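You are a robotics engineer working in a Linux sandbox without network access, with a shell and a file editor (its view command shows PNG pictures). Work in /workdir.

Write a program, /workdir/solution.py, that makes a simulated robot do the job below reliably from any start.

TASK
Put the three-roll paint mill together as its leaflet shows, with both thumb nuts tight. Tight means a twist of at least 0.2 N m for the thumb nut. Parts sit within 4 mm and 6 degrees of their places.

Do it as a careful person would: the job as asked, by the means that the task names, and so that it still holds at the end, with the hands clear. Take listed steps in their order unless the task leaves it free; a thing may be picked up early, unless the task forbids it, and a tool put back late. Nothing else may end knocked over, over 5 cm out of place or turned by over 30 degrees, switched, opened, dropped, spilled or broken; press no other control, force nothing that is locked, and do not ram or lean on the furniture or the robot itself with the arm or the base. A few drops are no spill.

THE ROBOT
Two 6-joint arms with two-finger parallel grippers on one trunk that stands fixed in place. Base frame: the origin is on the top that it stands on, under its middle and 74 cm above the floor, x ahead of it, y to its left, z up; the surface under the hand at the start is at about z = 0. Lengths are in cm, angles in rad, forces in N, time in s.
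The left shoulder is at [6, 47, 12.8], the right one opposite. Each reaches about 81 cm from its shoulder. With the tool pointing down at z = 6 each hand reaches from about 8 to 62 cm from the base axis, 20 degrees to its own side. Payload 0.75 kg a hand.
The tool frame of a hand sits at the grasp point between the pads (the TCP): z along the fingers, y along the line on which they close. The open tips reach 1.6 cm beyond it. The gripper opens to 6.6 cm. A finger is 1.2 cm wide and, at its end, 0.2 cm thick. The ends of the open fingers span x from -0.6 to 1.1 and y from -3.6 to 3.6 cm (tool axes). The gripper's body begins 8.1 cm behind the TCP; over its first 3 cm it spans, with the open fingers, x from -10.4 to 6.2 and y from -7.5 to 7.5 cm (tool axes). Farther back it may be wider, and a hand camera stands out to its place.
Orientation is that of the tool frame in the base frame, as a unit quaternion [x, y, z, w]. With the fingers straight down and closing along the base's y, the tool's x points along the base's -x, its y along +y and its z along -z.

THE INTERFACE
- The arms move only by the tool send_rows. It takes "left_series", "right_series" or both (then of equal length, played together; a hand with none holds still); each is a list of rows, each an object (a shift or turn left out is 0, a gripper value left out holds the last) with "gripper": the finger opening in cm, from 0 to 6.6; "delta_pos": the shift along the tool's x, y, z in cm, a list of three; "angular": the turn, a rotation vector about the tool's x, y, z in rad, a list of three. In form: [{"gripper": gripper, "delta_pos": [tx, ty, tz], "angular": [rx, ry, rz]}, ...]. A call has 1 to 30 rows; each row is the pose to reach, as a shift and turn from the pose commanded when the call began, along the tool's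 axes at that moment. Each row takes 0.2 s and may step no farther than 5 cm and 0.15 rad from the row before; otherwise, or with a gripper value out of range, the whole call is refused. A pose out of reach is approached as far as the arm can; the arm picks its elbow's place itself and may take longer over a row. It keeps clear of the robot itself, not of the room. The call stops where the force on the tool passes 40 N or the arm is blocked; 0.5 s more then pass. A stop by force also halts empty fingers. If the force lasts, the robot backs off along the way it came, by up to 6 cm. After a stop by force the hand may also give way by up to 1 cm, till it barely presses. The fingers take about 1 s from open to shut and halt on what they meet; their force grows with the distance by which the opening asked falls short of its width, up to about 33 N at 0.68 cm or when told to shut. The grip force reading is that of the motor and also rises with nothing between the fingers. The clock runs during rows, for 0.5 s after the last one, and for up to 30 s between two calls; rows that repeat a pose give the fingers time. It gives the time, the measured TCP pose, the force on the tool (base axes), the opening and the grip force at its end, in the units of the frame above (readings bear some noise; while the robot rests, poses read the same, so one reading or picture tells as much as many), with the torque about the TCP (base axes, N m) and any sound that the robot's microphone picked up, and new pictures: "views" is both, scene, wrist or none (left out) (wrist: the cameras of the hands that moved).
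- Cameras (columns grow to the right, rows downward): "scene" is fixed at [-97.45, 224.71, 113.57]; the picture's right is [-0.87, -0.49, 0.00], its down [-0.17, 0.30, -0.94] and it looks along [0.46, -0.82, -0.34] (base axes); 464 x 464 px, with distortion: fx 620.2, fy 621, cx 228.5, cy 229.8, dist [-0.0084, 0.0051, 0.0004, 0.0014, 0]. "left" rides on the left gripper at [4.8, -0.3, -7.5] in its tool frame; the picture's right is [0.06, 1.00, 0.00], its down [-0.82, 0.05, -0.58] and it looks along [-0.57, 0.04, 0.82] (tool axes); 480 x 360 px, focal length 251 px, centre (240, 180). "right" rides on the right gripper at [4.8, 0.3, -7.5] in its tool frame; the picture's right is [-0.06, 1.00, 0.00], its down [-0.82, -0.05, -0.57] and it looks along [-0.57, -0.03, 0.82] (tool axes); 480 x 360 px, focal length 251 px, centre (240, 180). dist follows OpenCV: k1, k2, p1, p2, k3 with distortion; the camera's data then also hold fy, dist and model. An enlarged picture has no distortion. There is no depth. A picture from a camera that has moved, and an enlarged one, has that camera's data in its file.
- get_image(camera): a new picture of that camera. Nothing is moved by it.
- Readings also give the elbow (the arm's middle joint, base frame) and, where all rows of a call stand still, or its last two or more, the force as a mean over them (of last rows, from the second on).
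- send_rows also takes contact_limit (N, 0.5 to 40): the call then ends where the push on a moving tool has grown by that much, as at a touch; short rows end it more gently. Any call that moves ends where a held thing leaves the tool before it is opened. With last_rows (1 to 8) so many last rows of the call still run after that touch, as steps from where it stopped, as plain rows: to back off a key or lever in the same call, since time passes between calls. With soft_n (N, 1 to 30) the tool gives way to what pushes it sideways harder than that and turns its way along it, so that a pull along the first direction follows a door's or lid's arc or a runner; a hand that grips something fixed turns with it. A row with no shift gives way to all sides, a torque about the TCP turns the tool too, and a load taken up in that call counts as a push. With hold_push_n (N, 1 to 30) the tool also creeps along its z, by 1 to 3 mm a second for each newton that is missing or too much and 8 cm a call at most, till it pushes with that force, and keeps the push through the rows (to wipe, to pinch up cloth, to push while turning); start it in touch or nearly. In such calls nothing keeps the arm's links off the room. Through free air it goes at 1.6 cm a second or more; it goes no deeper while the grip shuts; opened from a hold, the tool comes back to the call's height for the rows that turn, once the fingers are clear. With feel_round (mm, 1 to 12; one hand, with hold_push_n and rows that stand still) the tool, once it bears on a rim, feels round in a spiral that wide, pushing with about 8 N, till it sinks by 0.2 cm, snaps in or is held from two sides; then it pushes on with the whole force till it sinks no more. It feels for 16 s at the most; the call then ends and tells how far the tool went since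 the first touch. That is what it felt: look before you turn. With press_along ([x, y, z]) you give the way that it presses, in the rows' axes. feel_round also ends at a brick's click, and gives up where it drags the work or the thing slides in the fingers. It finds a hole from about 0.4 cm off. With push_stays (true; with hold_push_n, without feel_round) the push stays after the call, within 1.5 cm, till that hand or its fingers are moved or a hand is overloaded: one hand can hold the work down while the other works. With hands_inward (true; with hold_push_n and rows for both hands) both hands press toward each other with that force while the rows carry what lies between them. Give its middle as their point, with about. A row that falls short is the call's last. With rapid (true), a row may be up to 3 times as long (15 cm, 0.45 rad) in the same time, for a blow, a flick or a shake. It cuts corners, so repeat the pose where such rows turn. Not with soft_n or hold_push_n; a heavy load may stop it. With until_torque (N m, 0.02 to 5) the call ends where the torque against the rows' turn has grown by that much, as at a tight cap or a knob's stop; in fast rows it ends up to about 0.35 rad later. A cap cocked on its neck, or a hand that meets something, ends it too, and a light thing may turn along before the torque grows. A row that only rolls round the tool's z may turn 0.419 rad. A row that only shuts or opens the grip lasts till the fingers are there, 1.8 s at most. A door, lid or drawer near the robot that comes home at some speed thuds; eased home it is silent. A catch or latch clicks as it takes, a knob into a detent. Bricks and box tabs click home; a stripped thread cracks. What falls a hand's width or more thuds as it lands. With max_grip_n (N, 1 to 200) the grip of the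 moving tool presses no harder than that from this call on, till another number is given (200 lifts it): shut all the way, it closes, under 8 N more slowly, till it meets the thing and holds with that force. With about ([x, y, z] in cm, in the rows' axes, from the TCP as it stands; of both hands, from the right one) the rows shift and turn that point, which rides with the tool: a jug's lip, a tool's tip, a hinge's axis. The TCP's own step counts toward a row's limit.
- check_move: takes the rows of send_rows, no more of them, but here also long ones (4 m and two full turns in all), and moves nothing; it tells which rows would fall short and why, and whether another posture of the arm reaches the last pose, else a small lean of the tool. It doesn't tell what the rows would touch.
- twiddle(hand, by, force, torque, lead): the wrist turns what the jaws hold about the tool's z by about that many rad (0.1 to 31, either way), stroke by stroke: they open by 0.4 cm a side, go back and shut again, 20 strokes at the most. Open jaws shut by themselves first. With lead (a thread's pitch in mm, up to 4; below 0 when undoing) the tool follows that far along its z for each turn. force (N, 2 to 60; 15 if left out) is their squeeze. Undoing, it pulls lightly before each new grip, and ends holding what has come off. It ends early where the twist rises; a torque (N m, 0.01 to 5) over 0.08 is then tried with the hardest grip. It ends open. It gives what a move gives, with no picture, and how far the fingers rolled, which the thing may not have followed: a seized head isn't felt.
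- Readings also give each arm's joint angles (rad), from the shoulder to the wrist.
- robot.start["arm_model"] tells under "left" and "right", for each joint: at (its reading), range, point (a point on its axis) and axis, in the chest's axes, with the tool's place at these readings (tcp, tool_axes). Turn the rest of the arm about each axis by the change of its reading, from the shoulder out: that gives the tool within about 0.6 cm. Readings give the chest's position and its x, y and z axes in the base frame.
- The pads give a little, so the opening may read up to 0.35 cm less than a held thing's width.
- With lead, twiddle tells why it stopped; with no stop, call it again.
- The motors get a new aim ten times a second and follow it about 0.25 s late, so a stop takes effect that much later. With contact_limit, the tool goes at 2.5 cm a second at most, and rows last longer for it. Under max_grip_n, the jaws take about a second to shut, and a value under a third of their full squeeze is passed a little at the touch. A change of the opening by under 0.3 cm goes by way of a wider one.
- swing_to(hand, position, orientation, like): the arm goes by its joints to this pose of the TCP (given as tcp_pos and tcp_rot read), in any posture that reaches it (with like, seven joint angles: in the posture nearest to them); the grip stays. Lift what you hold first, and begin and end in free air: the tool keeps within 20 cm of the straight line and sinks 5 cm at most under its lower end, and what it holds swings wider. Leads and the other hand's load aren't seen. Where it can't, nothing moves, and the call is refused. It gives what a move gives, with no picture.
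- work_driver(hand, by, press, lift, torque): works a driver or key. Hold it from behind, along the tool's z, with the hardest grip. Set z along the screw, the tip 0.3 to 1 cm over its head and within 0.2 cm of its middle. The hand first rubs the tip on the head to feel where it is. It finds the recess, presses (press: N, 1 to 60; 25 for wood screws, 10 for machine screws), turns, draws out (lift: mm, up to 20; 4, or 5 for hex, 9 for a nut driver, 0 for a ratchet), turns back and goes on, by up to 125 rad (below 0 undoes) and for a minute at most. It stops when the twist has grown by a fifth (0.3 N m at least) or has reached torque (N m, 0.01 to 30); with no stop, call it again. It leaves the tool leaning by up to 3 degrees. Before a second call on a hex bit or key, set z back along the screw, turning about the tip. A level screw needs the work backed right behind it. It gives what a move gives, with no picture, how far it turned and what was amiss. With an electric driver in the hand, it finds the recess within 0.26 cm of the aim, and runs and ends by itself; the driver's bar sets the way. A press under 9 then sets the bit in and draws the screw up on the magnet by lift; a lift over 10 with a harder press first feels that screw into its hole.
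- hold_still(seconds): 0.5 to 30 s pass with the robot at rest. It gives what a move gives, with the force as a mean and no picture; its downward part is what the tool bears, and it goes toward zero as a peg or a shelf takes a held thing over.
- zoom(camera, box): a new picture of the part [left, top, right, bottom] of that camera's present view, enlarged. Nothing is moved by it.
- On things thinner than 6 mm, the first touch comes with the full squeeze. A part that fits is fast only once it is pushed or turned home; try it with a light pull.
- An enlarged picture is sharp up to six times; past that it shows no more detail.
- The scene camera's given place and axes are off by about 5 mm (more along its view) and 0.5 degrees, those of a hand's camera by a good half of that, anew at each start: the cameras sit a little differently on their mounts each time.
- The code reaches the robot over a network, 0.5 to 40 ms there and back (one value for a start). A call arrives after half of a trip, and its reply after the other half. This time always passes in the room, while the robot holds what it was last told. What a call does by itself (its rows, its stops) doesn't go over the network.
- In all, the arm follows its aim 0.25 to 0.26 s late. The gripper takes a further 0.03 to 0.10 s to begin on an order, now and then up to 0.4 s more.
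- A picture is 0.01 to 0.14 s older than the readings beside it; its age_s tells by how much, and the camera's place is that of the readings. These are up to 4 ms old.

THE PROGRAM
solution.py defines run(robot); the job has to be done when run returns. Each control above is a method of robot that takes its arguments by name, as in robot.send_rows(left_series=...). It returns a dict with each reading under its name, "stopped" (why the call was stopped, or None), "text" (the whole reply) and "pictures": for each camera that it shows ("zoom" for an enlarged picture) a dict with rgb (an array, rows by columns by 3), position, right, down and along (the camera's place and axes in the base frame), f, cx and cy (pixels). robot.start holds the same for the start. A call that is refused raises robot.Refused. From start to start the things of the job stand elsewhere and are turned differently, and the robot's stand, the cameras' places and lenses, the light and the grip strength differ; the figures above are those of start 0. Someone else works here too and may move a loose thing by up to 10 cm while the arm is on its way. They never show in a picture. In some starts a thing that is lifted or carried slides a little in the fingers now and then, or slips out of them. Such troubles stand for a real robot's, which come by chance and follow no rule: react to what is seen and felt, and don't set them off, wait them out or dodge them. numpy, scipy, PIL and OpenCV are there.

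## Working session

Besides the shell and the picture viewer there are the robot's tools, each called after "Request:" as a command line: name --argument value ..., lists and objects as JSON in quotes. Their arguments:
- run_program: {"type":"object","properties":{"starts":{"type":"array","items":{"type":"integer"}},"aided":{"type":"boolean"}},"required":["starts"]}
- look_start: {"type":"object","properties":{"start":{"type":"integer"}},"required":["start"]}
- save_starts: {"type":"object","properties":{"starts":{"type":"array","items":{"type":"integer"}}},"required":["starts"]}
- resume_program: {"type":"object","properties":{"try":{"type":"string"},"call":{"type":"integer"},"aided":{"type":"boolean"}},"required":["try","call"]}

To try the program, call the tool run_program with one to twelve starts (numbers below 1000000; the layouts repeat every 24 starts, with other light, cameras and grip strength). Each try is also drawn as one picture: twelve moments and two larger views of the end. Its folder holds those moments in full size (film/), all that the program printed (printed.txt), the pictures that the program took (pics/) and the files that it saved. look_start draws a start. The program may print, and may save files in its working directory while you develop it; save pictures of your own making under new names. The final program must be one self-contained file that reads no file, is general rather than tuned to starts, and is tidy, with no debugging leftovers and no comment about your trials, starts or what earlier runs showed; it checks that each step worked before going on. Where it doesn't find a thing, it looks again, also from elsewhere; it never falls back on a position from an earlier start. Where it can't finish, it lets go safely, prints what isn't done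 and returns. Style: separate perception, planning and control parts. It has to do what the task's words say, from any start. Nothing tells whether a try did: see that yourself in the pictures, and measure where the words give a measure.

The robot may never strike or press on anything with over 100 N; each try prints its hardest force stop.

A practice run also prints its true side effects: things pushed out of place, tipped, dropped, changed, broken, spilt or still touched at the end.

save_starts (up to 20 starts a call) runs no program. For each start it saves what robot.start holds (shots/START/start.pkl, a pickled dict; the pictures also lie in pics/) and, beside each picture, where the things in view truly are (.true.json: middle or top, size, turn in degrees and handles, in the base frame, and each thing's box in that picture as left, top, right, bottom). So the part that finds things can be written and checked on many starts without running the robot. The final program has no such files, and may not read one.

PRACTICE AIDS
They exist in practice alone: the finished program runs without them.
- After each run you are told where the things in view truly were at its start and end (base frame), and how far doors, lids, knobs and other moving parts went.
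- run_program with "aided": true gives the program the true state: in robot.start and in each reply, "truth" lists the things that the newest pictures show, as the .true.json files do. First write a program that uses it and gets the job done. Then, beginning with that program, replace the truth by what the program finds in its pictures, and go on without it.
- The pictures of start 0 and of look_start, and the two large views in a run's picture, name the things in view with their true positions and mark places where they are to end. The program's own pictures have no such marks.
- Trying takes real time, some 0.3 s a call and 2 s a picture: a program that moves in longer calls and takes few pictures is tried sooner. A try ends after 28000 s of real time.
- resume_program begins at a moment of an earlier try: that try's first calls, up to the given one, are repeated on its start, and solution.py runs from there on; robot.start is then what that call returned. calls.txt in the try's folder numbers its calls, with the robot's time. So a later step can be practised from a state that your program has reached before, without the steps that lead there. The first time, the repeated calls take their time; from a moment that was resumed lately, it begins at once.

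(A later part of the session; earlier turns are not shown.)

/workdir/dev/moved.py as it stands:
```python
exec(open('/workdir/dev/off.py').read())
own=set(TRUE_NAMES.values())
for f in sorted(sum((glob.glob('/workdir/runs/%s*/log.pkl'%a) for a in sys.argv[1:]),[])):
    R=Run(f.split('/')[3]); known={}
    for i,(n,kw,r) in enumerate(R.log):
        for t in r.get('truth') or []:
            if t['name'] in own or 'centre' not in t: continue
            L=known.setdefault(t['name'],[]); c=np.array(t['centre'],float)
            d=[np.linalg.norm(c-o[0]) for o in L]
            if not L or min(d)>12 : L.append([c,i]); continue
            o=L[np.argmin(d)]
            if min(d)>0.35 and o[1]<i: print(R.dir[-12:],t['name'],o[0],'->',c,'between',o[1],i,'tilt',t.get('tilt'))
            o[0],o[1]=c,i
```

```bash
cd /workdir; python3 dev/build.py rec trace; wc -l solution.py; ls runs | tail -8; cat dev/build.py; cat dev/ends.py
```

```text
2702 solution.py
058_start145
058_start150
058_start158
058_start163
059_start146
059_start152
059_start156
059_start161
import sys,glob
src=''.join(open(f).read().rstrip('\n')+'\n\n\n' for f in sorted(glob.glob('/workdir/src/*.py'))).rstrip('\n')+'\n'
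for f in sys.argv[1:]: src+='\n\n'+open('/workdir/dev/'+f+'.py').read()
open('/workdir/solution.py','w').write(src)
exec(open('/workdir/dev/off.py').read())
SE={'two-gear roll':[(0,0,7.3)],'brass-gear roll':[(4.1,-0.55,7.3)],'black-gear roll':[(-4.1,0.55,7.3)],'bearing comb':[(0,5.6,9.8),(0,-5.6,9.8)],'thumb nut':[(-2.05,5.6,11.3),(-2.05,-5.6,11.3)],'steel hopper':[(2.25,0,11.5)],'steel apron chute':[(-10,0,4.9)],'roll mill crank':[(8,-11.2,5.1)]}
for f in sorted(sum((glob.glob('/workdir/runs/%s*/log.pkl'%a) for a in sys.argv[1:]),[])):
    R=Run(f.split('/')[3]); st=int(f.split('/')[3].split('start')[1]); fy={4:-9,11:-9,2:-14}.get(st%24,-4); out=[]
    for n,seats in SE.items():
        for s in seats:
            s=np.add(s,(33.4,fy,0)); best=None
            for _,_,r in R.log[::-1]:
                c=[t for t in r.get('truth') or [] if t['name']==n and np.linalg.norm(t['centre']-s)<2]
                if c: best=c[0]; break
            out.append('%s %s'%(n.split()[-1][:3],'--' if best is None else '%.2f'%np.linalg.norm(best['centre']-s)))
    T=[float(l.split()[2]) for l in open(R.dir+'/trace.txt') if 'tightness' in l]
    print(f.split('/')[3],*out,T)
```

Request:
run_program --starts '[135,140,144,147]' --aided true

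```text
start 135: the program ran to its end; ended at 1471 s after 886 calls; force stops 0; side effects: none; picture: runs/060_start135/film.png
truly, at the start (base frame, cm): two-gear roll middle [34.9, 17.5, 3.4], turned -90.0 degrees; brass-gear roll middle [23.1, 12.0, 2.3], turned 123.0 degrees; black-gear roll middle [32.7, -4.2, 3.2], turned -29.0 degrees; bearing comb middle [48.5, -2.4, 1.9], turned 18.0 degrees; bearing comb middle [15.1, -11.8, 1.9], turned -38.0 degrees; steel hopper middle [44.1, -23.5, 2.0], turned -70.0 degrees; steel apron chute middle [43.4, -42.6, 0.9], turned 114.0 degrees; roll mill crank middle [33.4, -34.0, 5.1], turned 90.0 degrees; thumb nut middle [17.8, -34.9, 0.8], turned -3.0 degrees; thumb nut middle [34.9, -17.4, 0.8], turned 93.0 degrees; steel barrel middle [33.4, 40.5, 3.1], turned -90.0 degrees; leaflet middle [59.8, 53.0, 13.3], turned -90.0 degrees; piston middle [32.4, 32.5, 4.1], turned -90.0 degrees; brass screw cap middle [24.4, 41.0, 0.8], turned 90.0 degrees; palm knob middle [23.9, 34.0, 1.2], turned 90.0 degrees; tube socket middle [40.9, 72.0, 2.1], turned -90.0 degrees
truly, at the end (base frame, cm): two-gear roll middle [33.4, -4.1, 7.3], turned -90.0 degrees; brass-gear roll middle [37.5, -4.5, 7.3], turned -90.0 degrees; black-gear roll middle [29.3, -3.6, 7.3], turned -90.0 degrees; bearing comb middle [33.3, 1.5, 9.8], turned -90.0 degrees; bearing comb middle [33.4, -9.5, 9.8], turned -90.0 degrees; steel hopper middle [35.6, -4.0, 11.5], turned -90.0 degrees; steel apron chute middle [23.4, -4.0, 4.9], turned -90.0 degrees; roll mill crank middle [41.4, -15.3, 5.1], turned 89.0 degrees; thumb nut middle [31.3, -9.6, 11.3], turned -153.0 degrees; thumb nut middle [31.3, 1.6, 11.3], turned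 -14.0 degrees; steel barrel middle [33.4, 40.5, 3.1], turned -90.0 degrees; brass screw cap middle [24.4, 41.0, 0.8], turned 90.0 degrees; piston middle [32.4, 32.5, 4.1], turned -90.0 degrees; leaflet middle [59.8, 53.0, 13.3], turned -90.0 degrees; palm knob middle [23.9, 34.0, 1.2], turned 90.0 degrees; tube socket middle [40.9, 72.0, 2.1], turned -90.0 degrees
593 Trouble: the thumb nut does not show where it was
886 The mill is put together and both nuts are tight.
886 cpu 100

start 140: the program ran to its end; ended at 1714 s after 1003 calls; force stops 0; side effects: none; picture: runs/060_start140/film.png
truly, at the start (base frame, cm): two-gear roll middle [34.9, 17.5, 3.4], turned -90.0 degrees; brass-gear roll middle [10.9, 13.4, 2.3], turned 112.0 degrees; black-gear roll middle [31.8, -3.9, 3.2], turned -156.0 degrees; bearing comb middle [49.4, -12.3, 1.9], turned -179.0 degrees; bearing comb middle [27.1, -23.8, 1.9], turned -98.0 degrees; steel hopper middle [45.0, -25.2, 2.0], turned 35.0 degrees; steel apron chute middle [60.6, -44.9, 0.9], turned -64.0 degrees; roll mill crank middle [33.4, -34.0, 5.1], turned 90.0 degrees; thumb nut middle [34.8, -16.5, 0.8], turned 150.0 degrees; thumb nut middle [43.9, -38.8, 0.8], turned -95.0 degrees; piston middle [32.4, 32.5, 4.1], turned -90.0 degrees; leaflet middle [64.3, -6.0, 13.3], turned -90.0 degrees
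truly, at the end (base frame, cm): two-gear roll middle [33.4, -4.0, 7.3], turned -90.0 degrees; brass-gear roll middle [37.5, -4.5, 7.3], turned -90.0 degrees; black-gear roll middle [29.3, -3.3, 7.3], turned -90.0 degrees; bearing comb middle [33.4, 1.7, 9.8], turned -90.0 degrees; bearing comb middle [33.4, -9.6, 9.8], turned -90.0 degrees; steel hopper middle [35.6, -3.9, 11.5], turned 90.0 degrees; steel apron chute middle [23.4, -4.0, 4.9], turned -90.0 degrees; roll mill crank middle [41.4, -15.3, 5.1], turned 81.0 degrees; thumb nut middle [31.3, 1.6, 11.3], turned 66.0 degrees; thumb nut middle [31.4, -9.6, 11.3], turned -154.0 degrees; steel barrel middle [33.4, 40.5, 3.1], turned -90.0 degrees; brass screw cap middle [24.4, 41.0, 0.8], turned 90.0 degrees; piston middle [32.4, 32.5, 4.1], turned -90.0 degrees; palm knob middle [23.9, 34.0, 1.2], turned 90.0 degrees; leaflet middle [59.7, 53.0, 13.3], turned -90.0 degrees
219 Trouble: the black-gear roll does not come out of the frame
1003 The mill is put together and both nuts are tight.
1003 cpu 157

start 144: the program ran to its end; ended at 1451 s after 864 calls; force stops 0; side effects: none; picture: runs/060_start144/film.png
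truly, at the start (base frame, cm): two-gear roll middle [34.9, 17.5, 3.4], turned -90.0 degrees; brass-gear roll middle [16.3, 6.5, 2.3], turned -59.0 degrees; black-gear roll middle [20.3, 23.2, 2.0], turned -116.0 degrees; bearing comb middle [14.8, -24.5, 1.9], turned -96.0 degrees; bearing comb middle [46.4, -25.5, 1.9], turned -5.0 degrees; steel hopper middle [33.6, -22.5, 2.0], turned -108.0 degrees; steel apron chute middle [45.1, -43.0, 0.9], turned 86.0 degrees; roll mill crank middle [33.4, -34.0, 5.1], turned 90.0 degrees; thumb nut middle [49.7, -2.7, 0.8], turned 137.0 degrees; thumb nut middle [25.8, -23.3, 0.8], turned 88.0 degrees; piston middle [32.4, 32.5, 4.1], turned -90.0 degrees; leaflet middle [64.9, -10.5, 13.3], turned -90.0 degrees; steel barrel middle [33.4, 40.5, 3.1], turned -90.0 degrees; brass screw cap middle [24.4, 41.0, 0.8], turned 90.0 degrees
truly, at the end (base frame, cm): two-gear roll middle [33.4, -4.0, 7.3], turned -90.0 degrees; brass-gear roll middle [37.5, -4.4, 7.3], turned -90.0 degrees; black-gear roll middle [29.4, -3.3, 7.3], turned -90.0 degrees; bearing comb middle [33.4, -9.6, 9.8], turned -90.0 degrees; bearing comb middle [33.4, 1.6, 9.8], turned -90.0 degrees; steel hopper middle [35.6, -4.1, 11.5], turned 90.0 degrees; steel apron chute middle [23.4, -3.9, 4.9], turned -90.0 degrees; roll mill crank middle [41.4, -15.2, 5.1], turned 101.0 degrees; thumb nut middle [31.3, 1.6, 11.3], turned -68.0 degrees; thumb nut middle [31.4, -9.6, 11.3], turned -1.0 degrees; steel barrel middle [33.4, 40.5, 3.1], turned -90.0 degrees; brass screw cap middle [24.4, 41.0, 0.8], turned 90.0 degrees; leaflet middle [59.7, 53.0, 13.3], turned -90.0 degrees
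454 Trouble: stopped in row 2 (left hand): the held thing left the tool
605 Trouble: stopped in row 2 (right hand): the held thing left the tool
864 The mill is put together and both nuts are tight.
864 cpu 88

start 147: the program ran to its end; ended at 1625 s after 930 calls; force stops 0; side effects: none; picture: runs/060_start147/film.png
truly, at the start (base frame, cm): two-gear roll middle [34.9, 17.5, 3.4], turned -90.0 degrees; brass-gear roll middle [19.6, 8.4, 2.3], turned 63.0 degrees; black-gear roll middle [32.9, -5.2, 3.2], turned 166.0 degrees; bearing comb middle [35.6, -20.7, 1.9], turned 9.0 degrees; bearing comb middle [15.9, -27.7, 1.9], turned 70.0 degrees; steel hopper middle [49.0, -26.3, 2.0], turned 120.0 degrees; steel apron chute middle [48.2, -45.5, 0.9], turned -119.0 degrees; roll mill crank middle [33.4, -34.0, 5.1], turned 90.0 degrees; thumb nut middle [17.6, -7.4, 0.8], turned 0.0 degrees; thumb nut middle [21.9, -40.8, 0.8], turned 137.0 degrees; leaflet middle [63.0, 4.6, 13.3], turned -89.0 degrees; piston middle [32.4, 32.5, 4.1], turned -90.0 degrees; palm knob middle [23.9, 34.0, 1.2], turned 90.0 degrees; steel barrel middle [33.4, 40.5, 3.1], turned -90.0 degrees
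truly, at the end (base frame, cm): two-gear roll middle [33.4, -4.0, 7.3], turned -90.0 degrees; brass-gear roll middle [37.5, -4.6, 7.3], turned -90.0 degrees; black-gear roll middle [29.3, -3.5, 7.3], turned -90.0 degrees; bearing comb middle [33.4, 1.7, 9.8], turned -90.0 degrees; bearing comb middle [33.4, -9.7, 9.8], turned -90.0 degrees; steel hopper middle [35.6, -4.0, 11.5], turned -90.0 degrees; steel apron chute middle [23.4, -3.9, 4.9], turned -90.0 degrees; roll mill crank middle [41.4, -15.2, 5.1], turned 103.0 degrees; thumb nut middle [31.3, 1.6, 11.3], turned 45.0 degrees; thumb nut middle [31.4, -9.6, 11.3], turned 84.0 degrees; piston middle [32.4, 32.5, 4.1], turned -90.0 degrees; palm knob middle [23.9, 34.0, 1.2], turned 90.0 degrees; leaflet middle [59.7, 53.0, 13.3], turned -90.0 degrees
246 Trouble: stopped in row 8 (right hand): the held thing left the tool
636 Trouble: the thumb nut does not show where it was
930 The mill is put together and both nuts are tight.
930 cpu 132
```

```bash
cd /workdir; python3 dev/ends.py 060; python3 dev/moved.py 060; grep -n "run_down" -A45 src/ia_nuts.py | head -150
```

```text
060_start135 rol 0.10 rol 0.05 rol 0.15 com 0.14 com 0.10 nut 0.05 nut 0.05 hop 0.05 chu 0.00 cra 0.10 [0.35, 0.33]
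060_start140 rol 0.00 rol 0.05 rol 0.15 com 0.10 com 0.00 nut 0.05 nut 0.05 hop 0.11 chu 0.00 cra 0.10 [0.38, 0.38]
060_start144 rol 0.00 rol 0.15 rol 0.18 com 0.00 com 0.00 nut 0.05 nut 0.05 hop 0.11 chu 0.10 cra 0.00 [0.36, 0.34]
060_start147 rol 0.00 rol 0.05 rol 0.05 com 0.10 com 0.10 nut 0.05 nut 0.05 hop 0.05 chu 0.10 cra 0.00 [0.33, 0.32]
54:                tight = self.run_down(arm, seat) and self.tightness(arm) > next(needed)
55-            finally:
56-                arm.grip(5.0)
57-            if tight:
58-                self.withdraw(arm)
59-                return
60-            self.stroke(arm, self.over_stud(seat, 0.9), ON_NUT, -SWING)
61-        raise Trouble("the thumb nut does not get tight")
62-
63:    def run_down(self, arm, seat):
64-        """Turn the gripped nut by one stroke, unless its twist rises before.  Returns whether it does."""
65-        return any(self.stroke(arm, self.over_stud(seat, 0.6), ON_NUT, roll, pressing=True, until_torque=0.15)
66-                   or arm.twist > TIGHT for roll in np.linspace(-SWING, SWING - 0.2, 4)[1:])
67-
68-    def tightness(self, arm):
69-        """Turn on in small steps, till the nut is well past tight or the fingers have slid from one of
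70-        its flats to the next.  Returns the twist that it bore twice, less the wrist's friction."""
71-        twists = [0, 0]
72-        while twists[-2] < 1.5 * TIGHT and len(twists) < 18 and arm.joints[5] < SWING:
73-            arm.send([{"angular": [0, 0, 0.05]}] * 3)
74-            twists = sorted(twists + [arm.twist - WRIST_FRICTION])
75-        return twists[-2]
```

View /workdir/runs/060_start147/film.png

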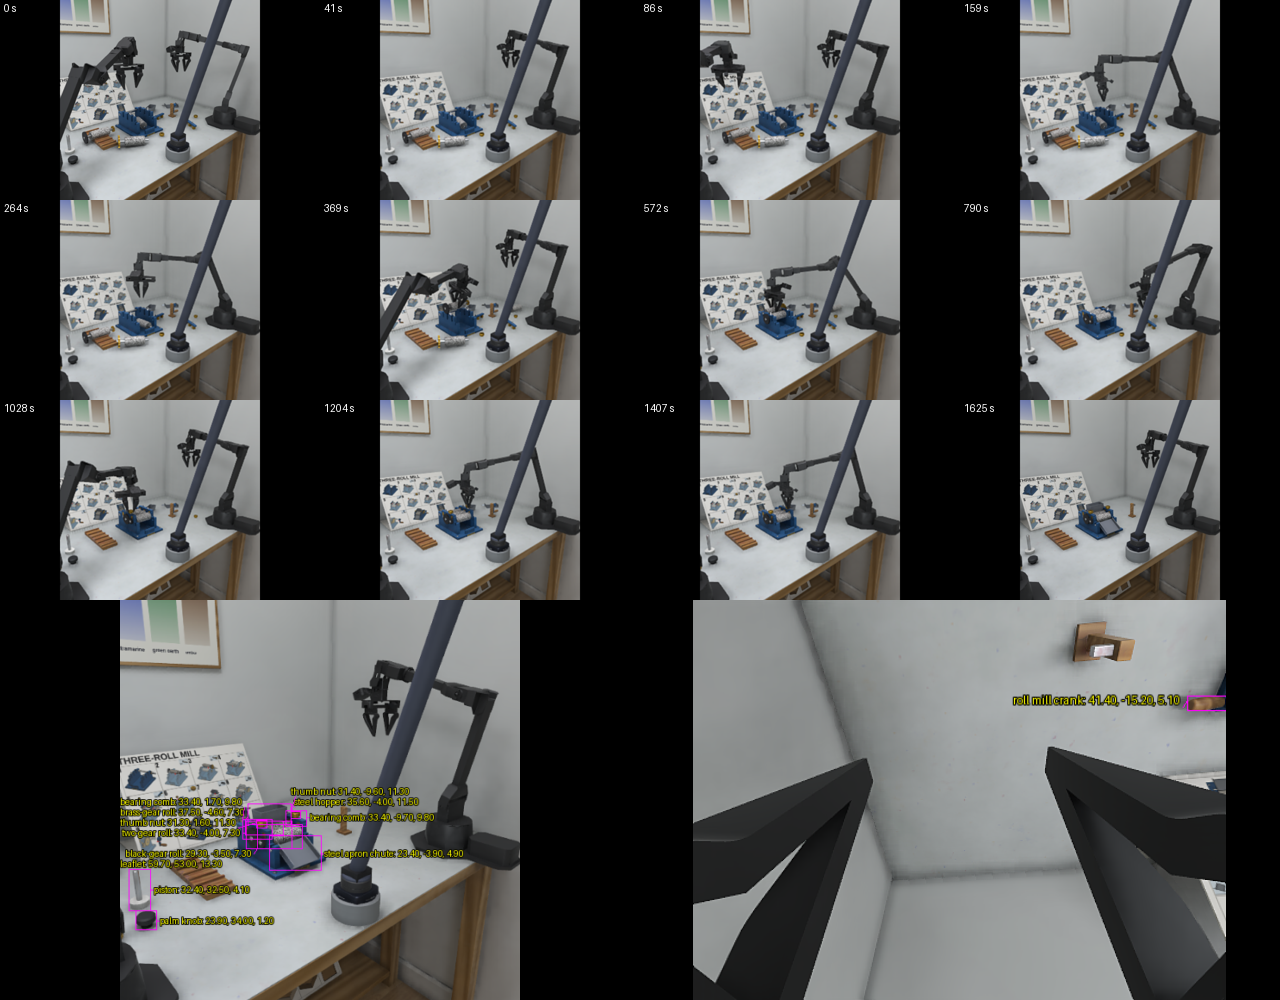

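```bash
cd /workdir; cp -r src /tmp/src_060; python3 dev/build.py; cp solution.py /tmp/final_v2.py; wc -l src/*; cat src/a_head.py src/b_solids.py src/c_models.py
```

```text
   128 src/a_head.py
   160 src/b_solids.py
   124 src/c_models.py
   192 src/c_parts.py
   241 src/d_vision.py
   338 src/da_search.py
   106 src/e_kinematics.py
   182 src/f_planning.py
   265 src/fa_grasps.py
   142 src/g_arm.py
   171 src/h_eyes.py
   254 src/i_hands.py
    75 src/ia_nuts.py
   179 src/j_job.py
  2557 total
"""Assemble the three-roll paint mill with a two-armed robot.

Lengths are in cm and angles in rad.  Poses are 4 x 4 matrices.

  Geometry    poses and small helpers
  Models      the shapes of the mill, its parts and the fingers
  Perception  edge fits of these shapes to the pictures of the hand cameras
  Planning    arm kinematics, collision checks and the choice of grasps
  Control     arm motion, picking and placing, and the leaflet's steps
"""
import collections
import contextlib
import functools
import itertools

import cv2
import numpy as np
from scipy import ndimage
from scipy.spatial import ConvexHull
from scipy.spatial.distance import cdist
from scipy.spatial.transform import Rotation


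class Trouble(Exception):
    """A step did not work; the message says what was seen or felt."""


# ======================================================================================
# Geometry
# ======================================================================================

X, Y, Z = np.eye(3)
DEG = np.pi / 180


def unit(v):
    v = np.asarray(v, float)
    return v / (np.linalg.norm(v, axis=-1, keepdims=True) + 1e-12)


def skew(v):
    return np.array([[0, -v[2], v[1]], [v[2], 0, -v[0]], [-v[1], v[0], 0.0]])


def rot(vector):
    """The rotation matrix of a rotation vector."""
    angle = np.sqrt(np.dot(vector, vector))
    if angle < 1e-9:
        return np.eye(3)
    k = skew(np.asarray(vector) / angle)
    return np.eye(3) + np.sin(angle) * k + (1 - np.cos(angle)) * k @ k


def rotvec(matrix):
    """The rotation vector of a rotation matrix."""
    v = 0.5 * np.array([matrix[2, 1] - matrix[1, 2], matrix[0, 2] - matrix[2, 0], matrix[1, 0] - matrix[0, 1]])
    sine, cosine = np.sqrt(v @ v), 0.5 * (matrix[0, 0] + matrix[1, 1] + matrix[2, 2] - 1)
    if cosine < -0.99:
        return Rotation.from_matrix(matrix).as_rotvec()
    return v * (np.arctan2(sine, cosine) / sine) if sine > 1e-9 else v


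def pose(position=(0, 0, 0), rotation=None):
    out = np.eye(4)
    out[:3, 3] = position
    if rotation is not None:
        out[:3, :3] = rotation
    return out


def inv(p):
    return pose(-p[:3, :3].T @ p[:3, 3], p[:3, :3].T)


def apply(p, points):
    return np.asarray(points, float) @ p[:3, :3].T + p[:3, 3]


def shifted(p, shift):
    """The pose moved along the outer axes."""
    return pose(p[:3, 3] + shift, p[:3, :3])


def to_pose(step):
    """The pose of a six-vector (shift, rotation vector)."""
    return pose(step[:3], rot(step[3:]))


def to_step(p):
    return np.concatenate([p[:3, 3], rotvec(p[:3, :3])])


def between(a, b, share):
    """The pose that lies this share of the way from a to b."""
    return a @ to_pose(share * to_step(inv(a) @ b))


def gap(a, b):
    """Distance and angle between two poses."""
    step = to_step(inv(a) @ b)
    return np.linalg.norm(step[:3]), np.linalg.norm(step[3:])


def adjoint(p):
    """Carries a small step in the axes of p over to the outer axes."""
    r = p[:3, :3]
    return np.block([[r, skew(p[:3, 3]) @ r], [np.zeros((3, 3)), r]])


def spread(shift, turn_deg):
    """Covariance of a small step, from one or three deviations each of shift and turn."""
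    return np.diag(np.concatenate([np.ones(3) * shift, np.ones(3) * np.asarray(turn_deg) * DEG]) ** 2)


def carry(covariance, p):
    """A covariance given in the axes of p, in the outer axes."""
    a = adjoint(p)
    return a @ covariance @ a.T


def wrap(angle, period=2 * np.pi):
    return (angle + period / 2) % period - period / 2


def heading(p):
    return np.arctan2(p[1, 0], p[0, 0])


# ======================================================================================
# Models
# ======================================================================================

TABLE, BLUE, BRASS, SHEET, GRANITE, BLACK, WOOD, PAPER, STEEL, HOLE = range(10)
EDGE_STEP = 0.1


class Polyhedron:
    """The convex hull of some corners.  trust is the weight of its edges in a fit."""

    def __init__(self, corners, material, trust=1.0):
        self.corners, self.material, self.trust = np.array(corners, float), material, trust
        planes = []
        for plane in ConvexHull(self.corners).equations:
            if not any(np.allclose(plane, other, atol=1e-6) for other in planes):
                planes.append(plane)
        self.planes = np.array(planes)
        on_plane = np.abs(self.corners @ self.planes[:, :3].T + self.planes[:, 3]) < 1e-6
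        self.edges = [(self.corners[i], self.corners[j])
                      for i, j in itertools.combinations(range(len(self.corners)), 2)
                      if (on_plane[i] & on_plane[j]).sum() >= 2]

    def outline(self):
        return [line_points(a, b) for a, b in self.edges]

    def lattice(self, spacing):
        """Points that fill its bounding box, at most so far apart."""
        ranges = zip(self.corners.min(0), self.corners.max(0))
        return list(itertools.product(*(np.linspace(lo, hi, 2 + int((hi - lo) / spacing)) for lo, hi in ranges)))


class Cylinder:
    """A cylinder along one of the three axes, from lo to hi, through the point `at`."""

    def __init__(self, axis, lo, hi, radius, material, at=(0, 0, 0), trust=1.0):
        self.axis, self.radius, self.material, self.trust = np.eye(3)[axis], radius, material, trust
        self.base = np.array(at, float)
        self.base[axis], self.length = min(lo, hi), abs(hi - lo)
        self.across = np.eye(3)[[(axis + 1) % 3, (axis + 2) % 3]]
        self.corners = np.vstack([p for p, _ in self.outline(16)])
        outward = unit(self.corners[:16] - self.base)
        normals = np.vstack([outward, -self.axis, self.axis])
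        self.planes = np.column_stack([normals, -(normals @ self.base) - np.r_[[radius] * 16, 0, self.length]])

    def outline(self, count=None):
        count = count or max(12, int(2 * np.pi * self.radius / EDGE_STEP))
        a = np.arange(count) * 2 * np.pi / count
        out = np.column_stack([np.cos(a), np.sin(a)]) @ self.across
        return [(self.base + end * self.axis + self.radius * out, np.cross(self.axis, out))
                for end in (0, self.length)]

    def contour(self, eye):
        """The two lines along which an eye at that place sees the side end."""
        out = eye - self.base
        out = out - (out @ self.axis) * self.axis
        cosine = self.radius / (np.linalg.norm(out) + 1e-9)
        if cosine >= 1 or self.length < 2 * EDGE_STEP:
            return []
        out = unit(out)
        side = np.sqrt(1 - cosine ** 2) * np.cross(self.axis, out)
        feet = [self.base + self.radius * (cosine * out + sign * side) for sign in (-1, 1)]
        return [line_points(foot, foot + self.length * self.axis) for foot in feet]


def line_points(a, b):
    """Points along a line and its direction at each."""
    count = max(1, int(np.linalg.norm(b - a) / EDGE_STEP))
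    return a + np.outer((np.arange(count) + 0.5) / count, b - a), np.tile(unit(b - a), (count, 1))


def box(xs, ys, zs, material, trust=1.0):
    return Polyhedron(list(itertools.product(xs, ys, zs)), material, trust)


def prism(axis, lo, hi, outline, material, trust=1.0):
    """A convex outline, given in the two other coordinates, drawn out along an axis."""
    return Polyhedron([np.insert(np.array(p, float), axis, end) for p in outline for end in (lo, hi)],
                      material, trust)


class Shape:
    """A rigid thing made of convex solids: it gives its edges and can be hit by rays."""

    def __init__(self, solids):
        self.solids = solids
        self.corners = np.vstack([s.corners for s in solids])
        self.centre, self.half = (self.corners.max(0) + self.corners.min(0)) / 2, np.ptp(self.corners, axis=0) / 2
        self.radius = np.linalg.norm(self.corners - self.centre, axis=1).max()
        self.fixed_edges = self._gather([(s, s.outline()) for s in solids if s.trust > 0])
        self.planes = np.vstack([s.planes for s in solids])
        self.first_planes = np.cumsum([0] + [len(s.planes) for s in solids[:-1]])

    @staticmethod
    def _gather(lines_of_solids):
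        rows = [np.column_stack([p, t, np.full(len(p), s.trust)]) for s, lines in lines_of_solids for p, t in lines]
        return np.vstack(rows) if rows else np.zeros((0, 7))

    def edges(self, eye):
        """Rows of point, direction and trust for all edges and contours, hidden ones too."""
        contours = [(s, s.contour(eye)) for s in self.solids if isinstance(s, Cylinder) and s.trust > 0]
        return np.vstack([self.fixed_edges, self._gather(contours)])

    def wire(self, spacing):
        """Points along all edges, and along the sides of cylinders, about so far apart."""
        lines = [p for s in self.solids for p, _ in s.outline()]
        lines += [line_points(s.corners[k], s.corners[k + 16])[0]
                  for s in self.solids if isinstance(s, Cylinder) for k in range(0, 16, 2)]
        points = np.vstack([self.corners] + lines)
        return points[np.unique(np.round(points / spacing), axis=0, return_index=True)[1]]

    def distance(self, points, far):
        """How far each point is from the shape at least (below 0 inside); exact only under `far`."""
        distance = (np.abs(points - self.centre) - self.half).max(1)
        near = np.flatnonzero(distance < far)
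        if len(near):
            beyond = self.planes[:, :3] @ points[near].T + self.planes[:, 3:]
            distance[near] = np.maximum(distance[near], np.maximum.reduceat(beyond, self.first_planes).min(0))
        return distance

    def cast(self, eye, rays):
        """For each ray the length (in ray lengths) to the first hit, its material and its normal."""
        depth, material, normal = np.full(len(rays), np.inf), np.full(len(rays), TABLE), np.zeros((len(rays), 3))
        for solid in self.solids:
            hit = _hit_cylinder if isinstance(solid, Cylinder) else _hit_polyhedron
            index, length, facing = hit(solid, eye, rays)
            nearer = length < depth[index]
            index = index[nearer]
            depth[index], material[index], normal[index] = length[nearer], solid.material, facing[nearer]
        return depth, material, normal


def _hit_polyhedron(solid, eye, rays):
    normals = solid.planes[:, :3]
    inside = -(normals @ eye + solid.planes[:, 3])
    front = inside < 0
    if not front.any() or front.all():
        return np.zeros(0, int), np.zeros(0), np.zeros((0, 3))
    nearness = (normals / np.where(np.abs(inside) < 1e-9, 1e-9, inside)[:, None]) @ rays.T
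    enter = nearness[front].min(0)
    index = np.flatnonzero(enter > np.maximum(nearness[~front].max(0), 1e-9))
    return index, 1 / enter[index], normals[front][nearness[front][:, index].argmin(0)]


def _hit_cylinder(solid, eye, rays):
    start, flat = solid.across @ (eye - solid.base), rays @ solid.across.T
    a, b = (flat ** 2).sum(1) + 1e-12, flat @ start
    room = b * b - a * (start @ start - solid.radius ** 2)
    index = np.flatnonzero(room > 0)
    a, b, root = a[index], b[index], np.sqrt(room[index])
    along, height = rays[index] @ solid.axis + 1e-12, (eye - solid.base) @ solid.axis
    caps = np.array([-height / along, (solid.length - height) / along])
    side, cap = (-b - root) / a, caps.min(0)
    enter = np.maximum(side, cap)
    hit = (enter > 0) & (enter < np.minimum((-b + root) / a, caps.max(0)))
    outward = (start + enter[:, None] * flat[index]) @ solid.across / solid.radius
    facing = np.where((side > cap)[:, None], outward, -np.sign(along)[:, None] * solid.axis)
    return index[hit], enter[hit], facing[hit]


# The mill's own axes: the origin is on the bench under the middle slot, x runs from the front
# (chute) to the rear (drive shaft), y to the side away from the crank, z up.
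PITCH, SLOT, CHEEK_IN, CHEEK_OUT, CHEEK_TOP, ROLL_HEIGHT = 4.1, 0.645, 4.85, 6.41, 9.62, 7.16
STUD_X, PIN_X, COMB_Y, COMB_TOP = -2.05, 2.265, 5.63, 10.38
DRIVE = np.array([8.0, -8.87, 7.19])
NUT_WIDTH = 2.56
CHUTE_PIN, CHUTE_SLOPE = np.array([-7.035, 0, 5.87]), 29 * DEG


def frame_shape():
    square = np.array([-0.48, 0.48])
    solids = [box((-11.55, 9.86), (-8.49, 8.49), (0, 1), BLUE),
              box((-10.67, -10.24), (-3.1, 3.1), (1, 3.3), BLUE, 0.5),
              Cylinder(1, -3.1, 3.1, 0.22, BLUE, (-10.455, 0, 3.35), 0.5),
              Cylinder(1, -CHEEK_IN, CHEEK_IN, 0.69, STEEL, DRIVE),
              Cylinder(1, -CHEEK_OUT, -6.76, 0.69, STEEL, DRIVE, 0),
              Cylinder(1, -6.76, -7.66, 1.27, BRASS, DRIVE, 0.2),
              Cylinder(1, -7.66, DRIVE[1], 0.89, STEEL, DRIVE),
              box(DRIVE[0] + square, (DRIVE[1], -11.06), DRIVE[2] + square, STEEL, 0.3)]
    stations = [-8.51, -7.48, -6.59, -5.81] + [x + side for x in (-PITCH, 0, PITCH) for side in (-SLOT, SLOT)]
    stations += [5.77, 9.42]
    heights = [7.08, 5.47, 7.08] + [CHEEK_TOP, 6.56] * 3 + [CHEEK_TOP, 8.52]
    for side in (-1, 1):
        solids += [box(xs, (side * CHEEK_IN, side * CHEEK_OUT), (1, top), BLUE)
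                   for xs, top in zip(itertools.pairwise(stations), heights)]
        solids += [Cylinder(2, CHEEK_TOP, 11.17, 0.4, STEEL, (STUD_X, side * COMB_Y, 0))]
        solids += [Cylinder(2, 1, 1.45, 0.485, STEEL, (x, side * 7.55, 0), 0.3) for x in (-10.08, 8.8)]
    return Shape(solids)


def roll_shape(left_gear, right_gear):
    """A roll along y.  A gear is (radius, material) or None."""
    solids = [Cylinder(1, -4.5, 4.5, 2.0, GRANITE), Cylinder(1, -4.6, 4.6, 1.89, STEEL)]
    for side, gear in ((1, left_gear), (-1, right_gear)):
        solids.append(Cylinder(1, side * 4.6, side * (7.7 if gear else 6.6), 0.6, STEEL))
        if gear:
            solids.append(Cylinder(1, side * 6.74, side * 7.53, *gear, trust=0.4))
    return Shape(solids)


def comb_shape():
    return Shape([box((-5.6, 5.6), (-0.8, 0.8), (1.84, 2.6), BLUE),
                  Cylinder(2, 2.6, 3.66, 0.3, STEEL, (PIN_X, 0, 0), 2.0),
                  Cylinder(2, 1.83, 2.61, 0.48, HOLE, (STUD_X, 0, 0), 2.0)]
                 + [box((x - 0.555, x + 0.555), (-0.795, 0.795), (0, 1.84), BRASS) for x in (-PITCH, 0, PITCH)])


def nut_shape():
    return Shape([Cylinder(2, 0.5, 1.5, 1.16, BRASS), Cylinder(2, 0.5, 1.33, 1.25, BRASS, trust=0.4),
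                  Cylinder(2, 0, 0.5, 0.8, BRASS, trust=0.6), Cylinder(2, -0.01, 1.51, 0.425, HOLE)])


def hopper_shape():
    wall, length, low, high, top = 0.235, 4.35, 1.49, 2.3, 4.0
    solids = []
    for s in (-1, 1):
        solids += [prism(1, wall - length, length - wall,
                         [(s * low, 0), (s * (low - wall), 0), (s * high, top), (s * (high - wall), top)], SHEET),
                   prism(1, s * (length - wall), s * length, [(-low, 0), (low, 0), (-high, top), (high, top)], SHEET),
                   box((-0.89, 0.89), (s * length, s * 6.5), (1.13, 1.39), SHEET),
                   Cylinder(2, 1.39, 1.4, 0.4, HOLE, (0, s * COMB_Y, 0))]
    return Shape(solids)


def chute_shape():
    """The origin is on the axis of the pins, which alone tell its two ends apart."""
    solids = [box((-7.0, 0.8), (-4.5, 4.5), (-0.42, -0.11), SHEET)]
    for s in (-1, 1):
        solids += [box((-7.0, 0.39), (s * 4.22, s * 4.5), (-0.11, 1.39), SHEET),
                   Cylinder(1, s * 4.5, s * 6.6, 0.4, STEEL, trust=4.0)]
    return Shape(solids)


def crank_shape():
    """The origin is in the hub's inner face; y points toward the mill and the arm hangs down."""
    return Shape([Cylinder(1, -2.0, 0, 1.1, BLUE), box((-0.6, 0.6), (-0.88, -0.21), (-4.97, -0.9), BLUE),
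                  Cylinder(1, -4.7, -0.88, 0.68, WOOD, (0, 0, -4.43), 0.4),
                  box((-0.56, 0.56), (-2.01, 0.01), (-0.56, 0.56), HOLE, 0.5)])


def post_shape():
    """The wooden post on which the crank waits, in the crank's axes."""
    return Shape([box((-0.89, 0.89), (0.02, 1.38), (-6.48, 1.5), WOOD), box((-2, 2), (-1.2, 2), (-7.25, -6.48), WOOD),
                  box((-0.48, 0.48), (-2, 0.02), (-0.48, 0.48), STEEL, 0)])


def rack_shape():
    """The ribbed board that rolls may lie on."""
    return Shape([box((-10.4, 10.4), (-3.55, 3.55), (0, 1.4), WOOD)]
                 + [box((x - 0.3, x + 0.3), (-3.55, 3.55), (1.4, 2.05), WOOD, 0.5) for x in np.linspace(-9, 9, 6)])


FRAME, POST, RACK = frame_shape(), post_shape(), rack_shape()

# The hand, in the tool's axes.  A finger is given by its sections: z, x from and to, and y from
# and to, measured outward from the pad.
FULL_OPENING, FINGERTIP, FINGER_MIDDLE = 6.6, 1.6, 0.4
FINGER_SECTIONS = [(FINGERTIP, 0.0, 0.98, -0.03, 0.12), (-2.0, -1.6, 1.58, 0.46, 2.07), (-3.3, -2.2, 2.3, 0.6, 2.8),
                   (-4.7, -2.8, 2.8, 0.75, 3.0), (-7.3, -2.4, 2.2, 0.9, 3.0)]
HAND_BODY = Shape([box((-2.4, 3.3), (-7.6, 7.6), (-10, -7.2), BLACK), box((3.3, 6.2), (-1.3, 1.3), (-9.6, -7.3), BLACK),
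                   box((-10.5, -3), (-2.8, 2.8), (-14.2, -9.2), BLACK), box((-3.2, 3), (-3, 3), (-20, -10), BLACK),
                   box((-11.8, -11.7), (-2.4, 2.4), (-12.6, -10.3), BLACK)])


@functools.lru_cache(None)
def finger_shape(opening):
    solids = []
    for side in (-1, 1):
        rings = [[(x, side * (opening / 2 + y), z) for x in (x0, x1) for y in (y0, y1)]
                 for z, x0, x1, y0, y1 in FINGER_SECTIONS]
        solids += [Polyhedron(a + b, BLACK, trust=float(a is rings[0])) for a, b in itertools.pairwise(rings)]
    return Shape(solids)


@functools.lru_cache(None)
def hand_points(opening):
    """Points on and between the fingers and all through the gripper's body, for collision checks.
    The fingers' shape is generous, for masking them in pictures; they are a tenth slimmer."""
    fingers = finger_shape(opening)
    fine, coarse = fingers.wire(0.45), fingers.wire(1.2)
    points = np.vstack([fine[fine[:, 2] > -2], coarse[coarse[:, 2] <= -2]])
    points[:, 1] = 0.9 * points[:, 1] + 0.05 * opening * np.sign(points[:, 1])
    gap_points = list(itertools.product([0], np.linspace(-0.3, 0.3, 3) * opening, (-3.5, -5.5)))
    return np.vstack([points, gap_points] + [solid.lattice(2.4) for solid in HAND_BODY.solids])
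```

```bash
cd /workdir; cat src/j_job.py src/ia_nuts.py
```

```text
# ======================================================================================
# Control: the leaflet's steps
# ======================================================================================


class Job(Fitter):
    """Works through the leaflet, and takes a step up anew when it has gone wrong."""

    ATTEMPTS = 12

    def __init__(self, robot):
        super().__init__(robot)
        self.pending = [(kind, seat) for kind in LEAFLET_ORDER for seat in kind.seats]
        self.troubles = Trouble, robot.Refused, ValueError  # the last from a fit that has nothing to go by
        self.spins = itertools.cycle((1.2, -1.2, 0, 0.6, -0.6))  # so that each search has other views

    def prepare(self):
        sights = self.calibrate(self.right) + self.calibrate(self.left)
        self.survey(sights + self.scan())

    def pick_part(self, kind, seat):
        """The loose part of a kind that lies handiest; if none is known, the bench is searched again."""
        if not self.world.loose(kind):
            self.survey(self.scan(next(self.spins)), handled=True)
        if not self.world.loose(kind):
            raise Trouble("no %s is to be seen" % kind.name)
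        goal = (self.calibration.frame() @ seat)[:3, 3]
        return min(self.world.loose(kind), key=lambda thing: np.linalg.norm(thing.centre - goal))

    def relay(self, thing, seat, limit=np.inf):
        """Move a loose part to a handier place, if that costs less than the limit.  Returns whether it did."""
        transfer = plan_move(self.world, self.arms, thing, seat, limit)
        if transfer:
            self.take(thing, transfer.take)
            (self.slide if transfer.sliding else self.set_down)(transfer.take.arm, transfer.place)
        return bool(transfer)

    def make_way(self, thing, seat, cost):
        """Move a part whose take is cramped, or else the neighbour that is in the way, if that is better
        than a take of this cost.  Returns whether something was moved."""
        if self.relay(thing, seat, CRAMPED):
            return True
        other = hindrance(self.world, self.arms, thing)
        if other:
            self.locate(other)
        return other and self.relay(other, other.kind.seats[0], CRAMPED) or self.relay(thing, seat, cost)

    def take_out(self, thing):
        """Move a loose part till a look shows that it is out of the frame."""
        for _ in range(4):
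            self.locate(thing)
            if not on_frame(self.world, thing):
                return
            if not self.relay(thing, thing.kind.seats[0]):
                break
        raise Trouble("the %s does not come out of the frame" % thing.kind.name)

    def clear_frame(self):
        """Find all rolls, and take out what lies in the frame before they shut it in."""
        for kind in ROLLS:
            self.pick_part(kind, kind.seats[0])
        for thing in self.world.loose():
            if on_frame(self.world, thing) or thing.handled and thing.kind in ROLLS:
                self.take_out(thing)

    def mount(self, kind, seat):
        """Bring a part of a kind to a seat, and let go of it there."""
        thing = self.pick_part(kind, seat)
        for _ in range(5):
            self.locate(thing)
            if self.is_in(kind, thing.place, seat, NUT_RUN * (kind is NUT)):
                thing.seat = seat
                return thing
            transfer = plan_transfer(self.world, self.arms, thing, seat)
            cost = transfer.take.cost if transfer else np.inf
            if cost < CRAMPED or not self.make_way(thing, seat, cost):
                break
            transfer = None
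        if transfer is None:
            raise Trouble("no hand can bring the %s to its place" % kind.name)
        arm = transfer.take.arm
        self.take(thing, transfer.take)
        self.world.tries.append((arm, self.calibration.frame() @ transfer.seat @ transfer.take.grip.tool))
        self.bring(arm, transfer.seat)
        if kind is NUT:
            self.start_nut(arm, transfer.seat)
        else:
            self.push_home(arm, transfer.seat, transfer.short)
        thing.seat = transfer.seat
        self.let_go(arm)
        return thing

    def fill(self, kind, seat):
        """One step of the leaflet: mount a part, tighten it if it is a nut, and see that it sits."""
        thing = self.world.seated_at(seat) or self.mount(kind, seat)
        if not self.sits(thing, NUT_RUN * (kind is NUT)):
            thing.seat = None
            raise Trouble("the %s does not sit in its place" % kind.name)
        if kind is NUT:
            self.tighten(seat)
            if not self.sits(thing):
                raise Trouble("the thumb nut has not run down to its comb")

    def put_aside(self, arm):
        """Lift the held part out of wherever it is, and set it down on the bench."""
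        thing, grip = arm.held, Grip(inv(arm.in_hand), arm.width)
        thing.place = arm.tool @ arm.in_hand
        if self.room(arm)(arm.joints) < 1.0:
            self.lift(arm, plan_way_out(self.world, arm, thing, grip) or [3 * Z])
        slants = [slant(thing.kind.rest_for(grip, rank) @ grip.tool) for rank in range(len(thing.kind.rests))]
        rank = np.argmin(np.maximum(slants, 0.9 + EASE))
        transfer = plan_set_down(self.world, self.arms, thing, thing.kind.seats[0], [Take(arm, grip, 0, [], 0)], rank)
        if transfer is None:
            raise Trouble("there is no place to put the %s down" % thing.kind.name)
        self.set_down(arm, transfer.place)

    def note_loss(self, arm):
        """A part has slipped out: it is taken to lie under the hand, till a look shows where."""
        thing, place = arm.held, arm.tool @ arm.in_hand
        self.let_go(arm)
        if not on_frame(self.world, thing):
            thing.place = shifted(place, -Z * apply(place, thing.kind.points)[:, 2].min())

    def recover(self):
        """After a trouble: put down what is held, and free the hands."""
        for arm in self.arms:
            if arm.held is None:
                self.withdraw(arm)
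            elif arm.holds(arm.width):
                self.put_aside(arm)
            else:
                self.note_loss(arm)

    def persist(self, step, *arguments):
        """Do a step, and after a trouble do it anew."""
        for attempt in range(self.ATTEMPTS):
            try:
                if attempt:
                    self.recover()
                return step(*arguments)
            except self.troubles as trouble:
                print("Trouble:", trouble)
        raise Trouble("a step has failed %d times" % self.ATTEMPTS)

    def assemble(self):
        self.persist(self.prepare)
        self.persist(self.clear_frame)
        while self.pending:
            self.persist(self.fill, *self.pending[0])
            print("In place:", self.pending.pop(0)[0].name)
        for kind in (HOPPER, CHUTE):  # these only rest on their pins, so they get a last look
            self.pending = [(kind, kind.seats[0])]
            self.persist(self.fill, *self.pending[0])
        self.pending = []

    def wind_up(self):
        """Free the hands and park them.  A part that can't be put aside is lowered till it rests."""
        regardless = contextlib.suppress(*self.troubles)
        with regardless:
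            self.recover()
        for arm in self.arms:
            if arm.held:
                with regardless:
                    self.lower(arm, shifted(arm.tool @ arm.in_hand, -arm.tool[2, 3] * Z))
                with regardless:
                    self.let_go(arm)
            with regardless:
                self.persist(self.park, arm)


def run(robot):
    job = Job(robot)
    try:
        job.assemble()
    except Exception as trouble:  # whatever it is, the hands have to let go safely
        print("Giving up:", trouble)
    job.wind_up()
    missing = [kind.name for kind, _ in job.pending]
    print("Not done: " + ", ".join(missing) if missing else "The mill is put together and both nuts are tight.")
# ======================================================================================
# Control: the thumb nuts
# ======================================================================================

SWING = 2.62  # how far the wrist rolls to either side in a stroke
NUT_RUN = 0.9  # how far a nut runs down its stud
TIGHT, WRIST_FRICTION = 0.21, 0.07  # N m
ON_NUT = pose(rotation=DOWN) @ pose((-FINGER_MIDDLE, 0, -FINGERTIP))


class Fitter(Handler):
    """Also starts the nuts on their studs and tightens them."""

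    def over_stud(self, seat, height, aside=(0, 0)):
        return self.calibration.frame() @ pose(seat[:3, 3] + (*aside, height))

    def stroke(self, arm, axis, hold, roll, **options):
        """Turn the hand, which is at `hold` in these axes, about their z till the wrist has this roll."""
        angles = np.linspace(arm.joints[5], roll, 2 + int(abs(roll - arm.joints[5]) / 0.12))[1:]
        return arm.follow([plan_twist(arm.linkage, axis, hold, angle) for angle in angles], **options)

    def start_nut(self, arm, seat):
        """Press the held nut on its stud and turn it, till a light pull shows that the thread has taken."""
        for aside in [(0, 0), (0, 0.22), (0, -0.22), (0.22, 0), (-0.22, 0), (0, 0.42), (0, -0.42)]:
            self.stroke(arm, self.over_stud(seat, 2.2), inv(arm.in_hand), -SWING)
            self.review(arm, SLIDE / 4)
            hold = inv(arm.in_hand)
            arm.settle(arm.linkage.tool(plan_twist(arm.linkage, self.over_stud(seat, 1.4, aside), hold, -SWING)), 0.1)
            for height, roll in ((0.8, -SWING), (0.2, -SWING), (0.4, SWING)):
                self.stroke(arm, self.over_stud(seat, height, aside), hold, roll, pressing=True)
            low = arm.tool
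            arm.line(shifted(low, 0.9 * Z), pressing=True)
            self.check_hold(arm)
            if arm.tool[2, 3] - low[2, 3] < 0.35:
                arm.line(low, pressing=True)
                return
        raise Trouble("the thumb nut does not take on its stud")

    def tighten(self, seat):
        """Run the nut on a stud down stroke by stroke, till it bears the twist asked for."""
        arm = nearest(self.arms, self.over_stud(seat, 0)[:3, 3])
        self.park(arm.other)
        self.go(arm, plan_twist(arm.linkage, self.over_stud(seat, 5), ON_NUT, -SWING))
        self.fit_frame(arm, arm.look(), 0.3)
        start = arm.linkage.tool(plan_twist(arm.linkage, self.over_stud(seat, 0.8), ON_NUT, -SWING))
        arm.settle(shifted(start, 2.5 * Z), 0.2, opening=5.0)
        needed = itertools.chain([1.3 * TIGHT, 1.15 * TIGHT], itertools.repeat(TIGHT))  # a margin, if it can be had
        for _ in range(14):
            arm.settle(start, 0.2, 3)
            arm.grip(0)
            try:
                if not arm.holds(NUT_WIDTH):
                    raise Trouble("the fingers read %.1f cm, which is not the thumb nut" % arm.opening)
                tight = self.run_down(arm, seat) and self.tightness(arm) > next(needed)
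            finally:
                arm.grip(5.0)
            if tight:
                self.withdraw(arm)
                return
            self.stroke(arm, self.over_stud(seat, 0.9), ON_NUT, -SWING)
        raise Trouble("the thumb nut does not get tight")

    def run_down(self, arm, seat):
        """Turn the gripped nut by one stroke, unless its twist rises before.  Returns whether it does."""
        return any(self.stroke(arm, self.over_stud(seat, 0.6), ON_NUT, roll, pressing=True, until_torque=0.15)
                   or arm.twist > TIGHT for roll in np.linspace(-SWING, SWING - 0.2, 4)[1:])

    def tightness(self, arm):
        """Turn on in small steps, till the nut is well past tight or the fingers have slid from one of
        its flats to the next.  Returns the twist that it bore twice, less the wrist's friction."""
        twists = [0, 0]
        while twists[-2] < 1.5 * TIGHT and len(twists) < 18 and arm.joints[5] < SWING:
            arm.send([{"angular": [0, 0, 0.05]}] * 3)
            twists = sorted(twists + [arm.twist - WRIST_FRICTION])
        return twists[-2]
```

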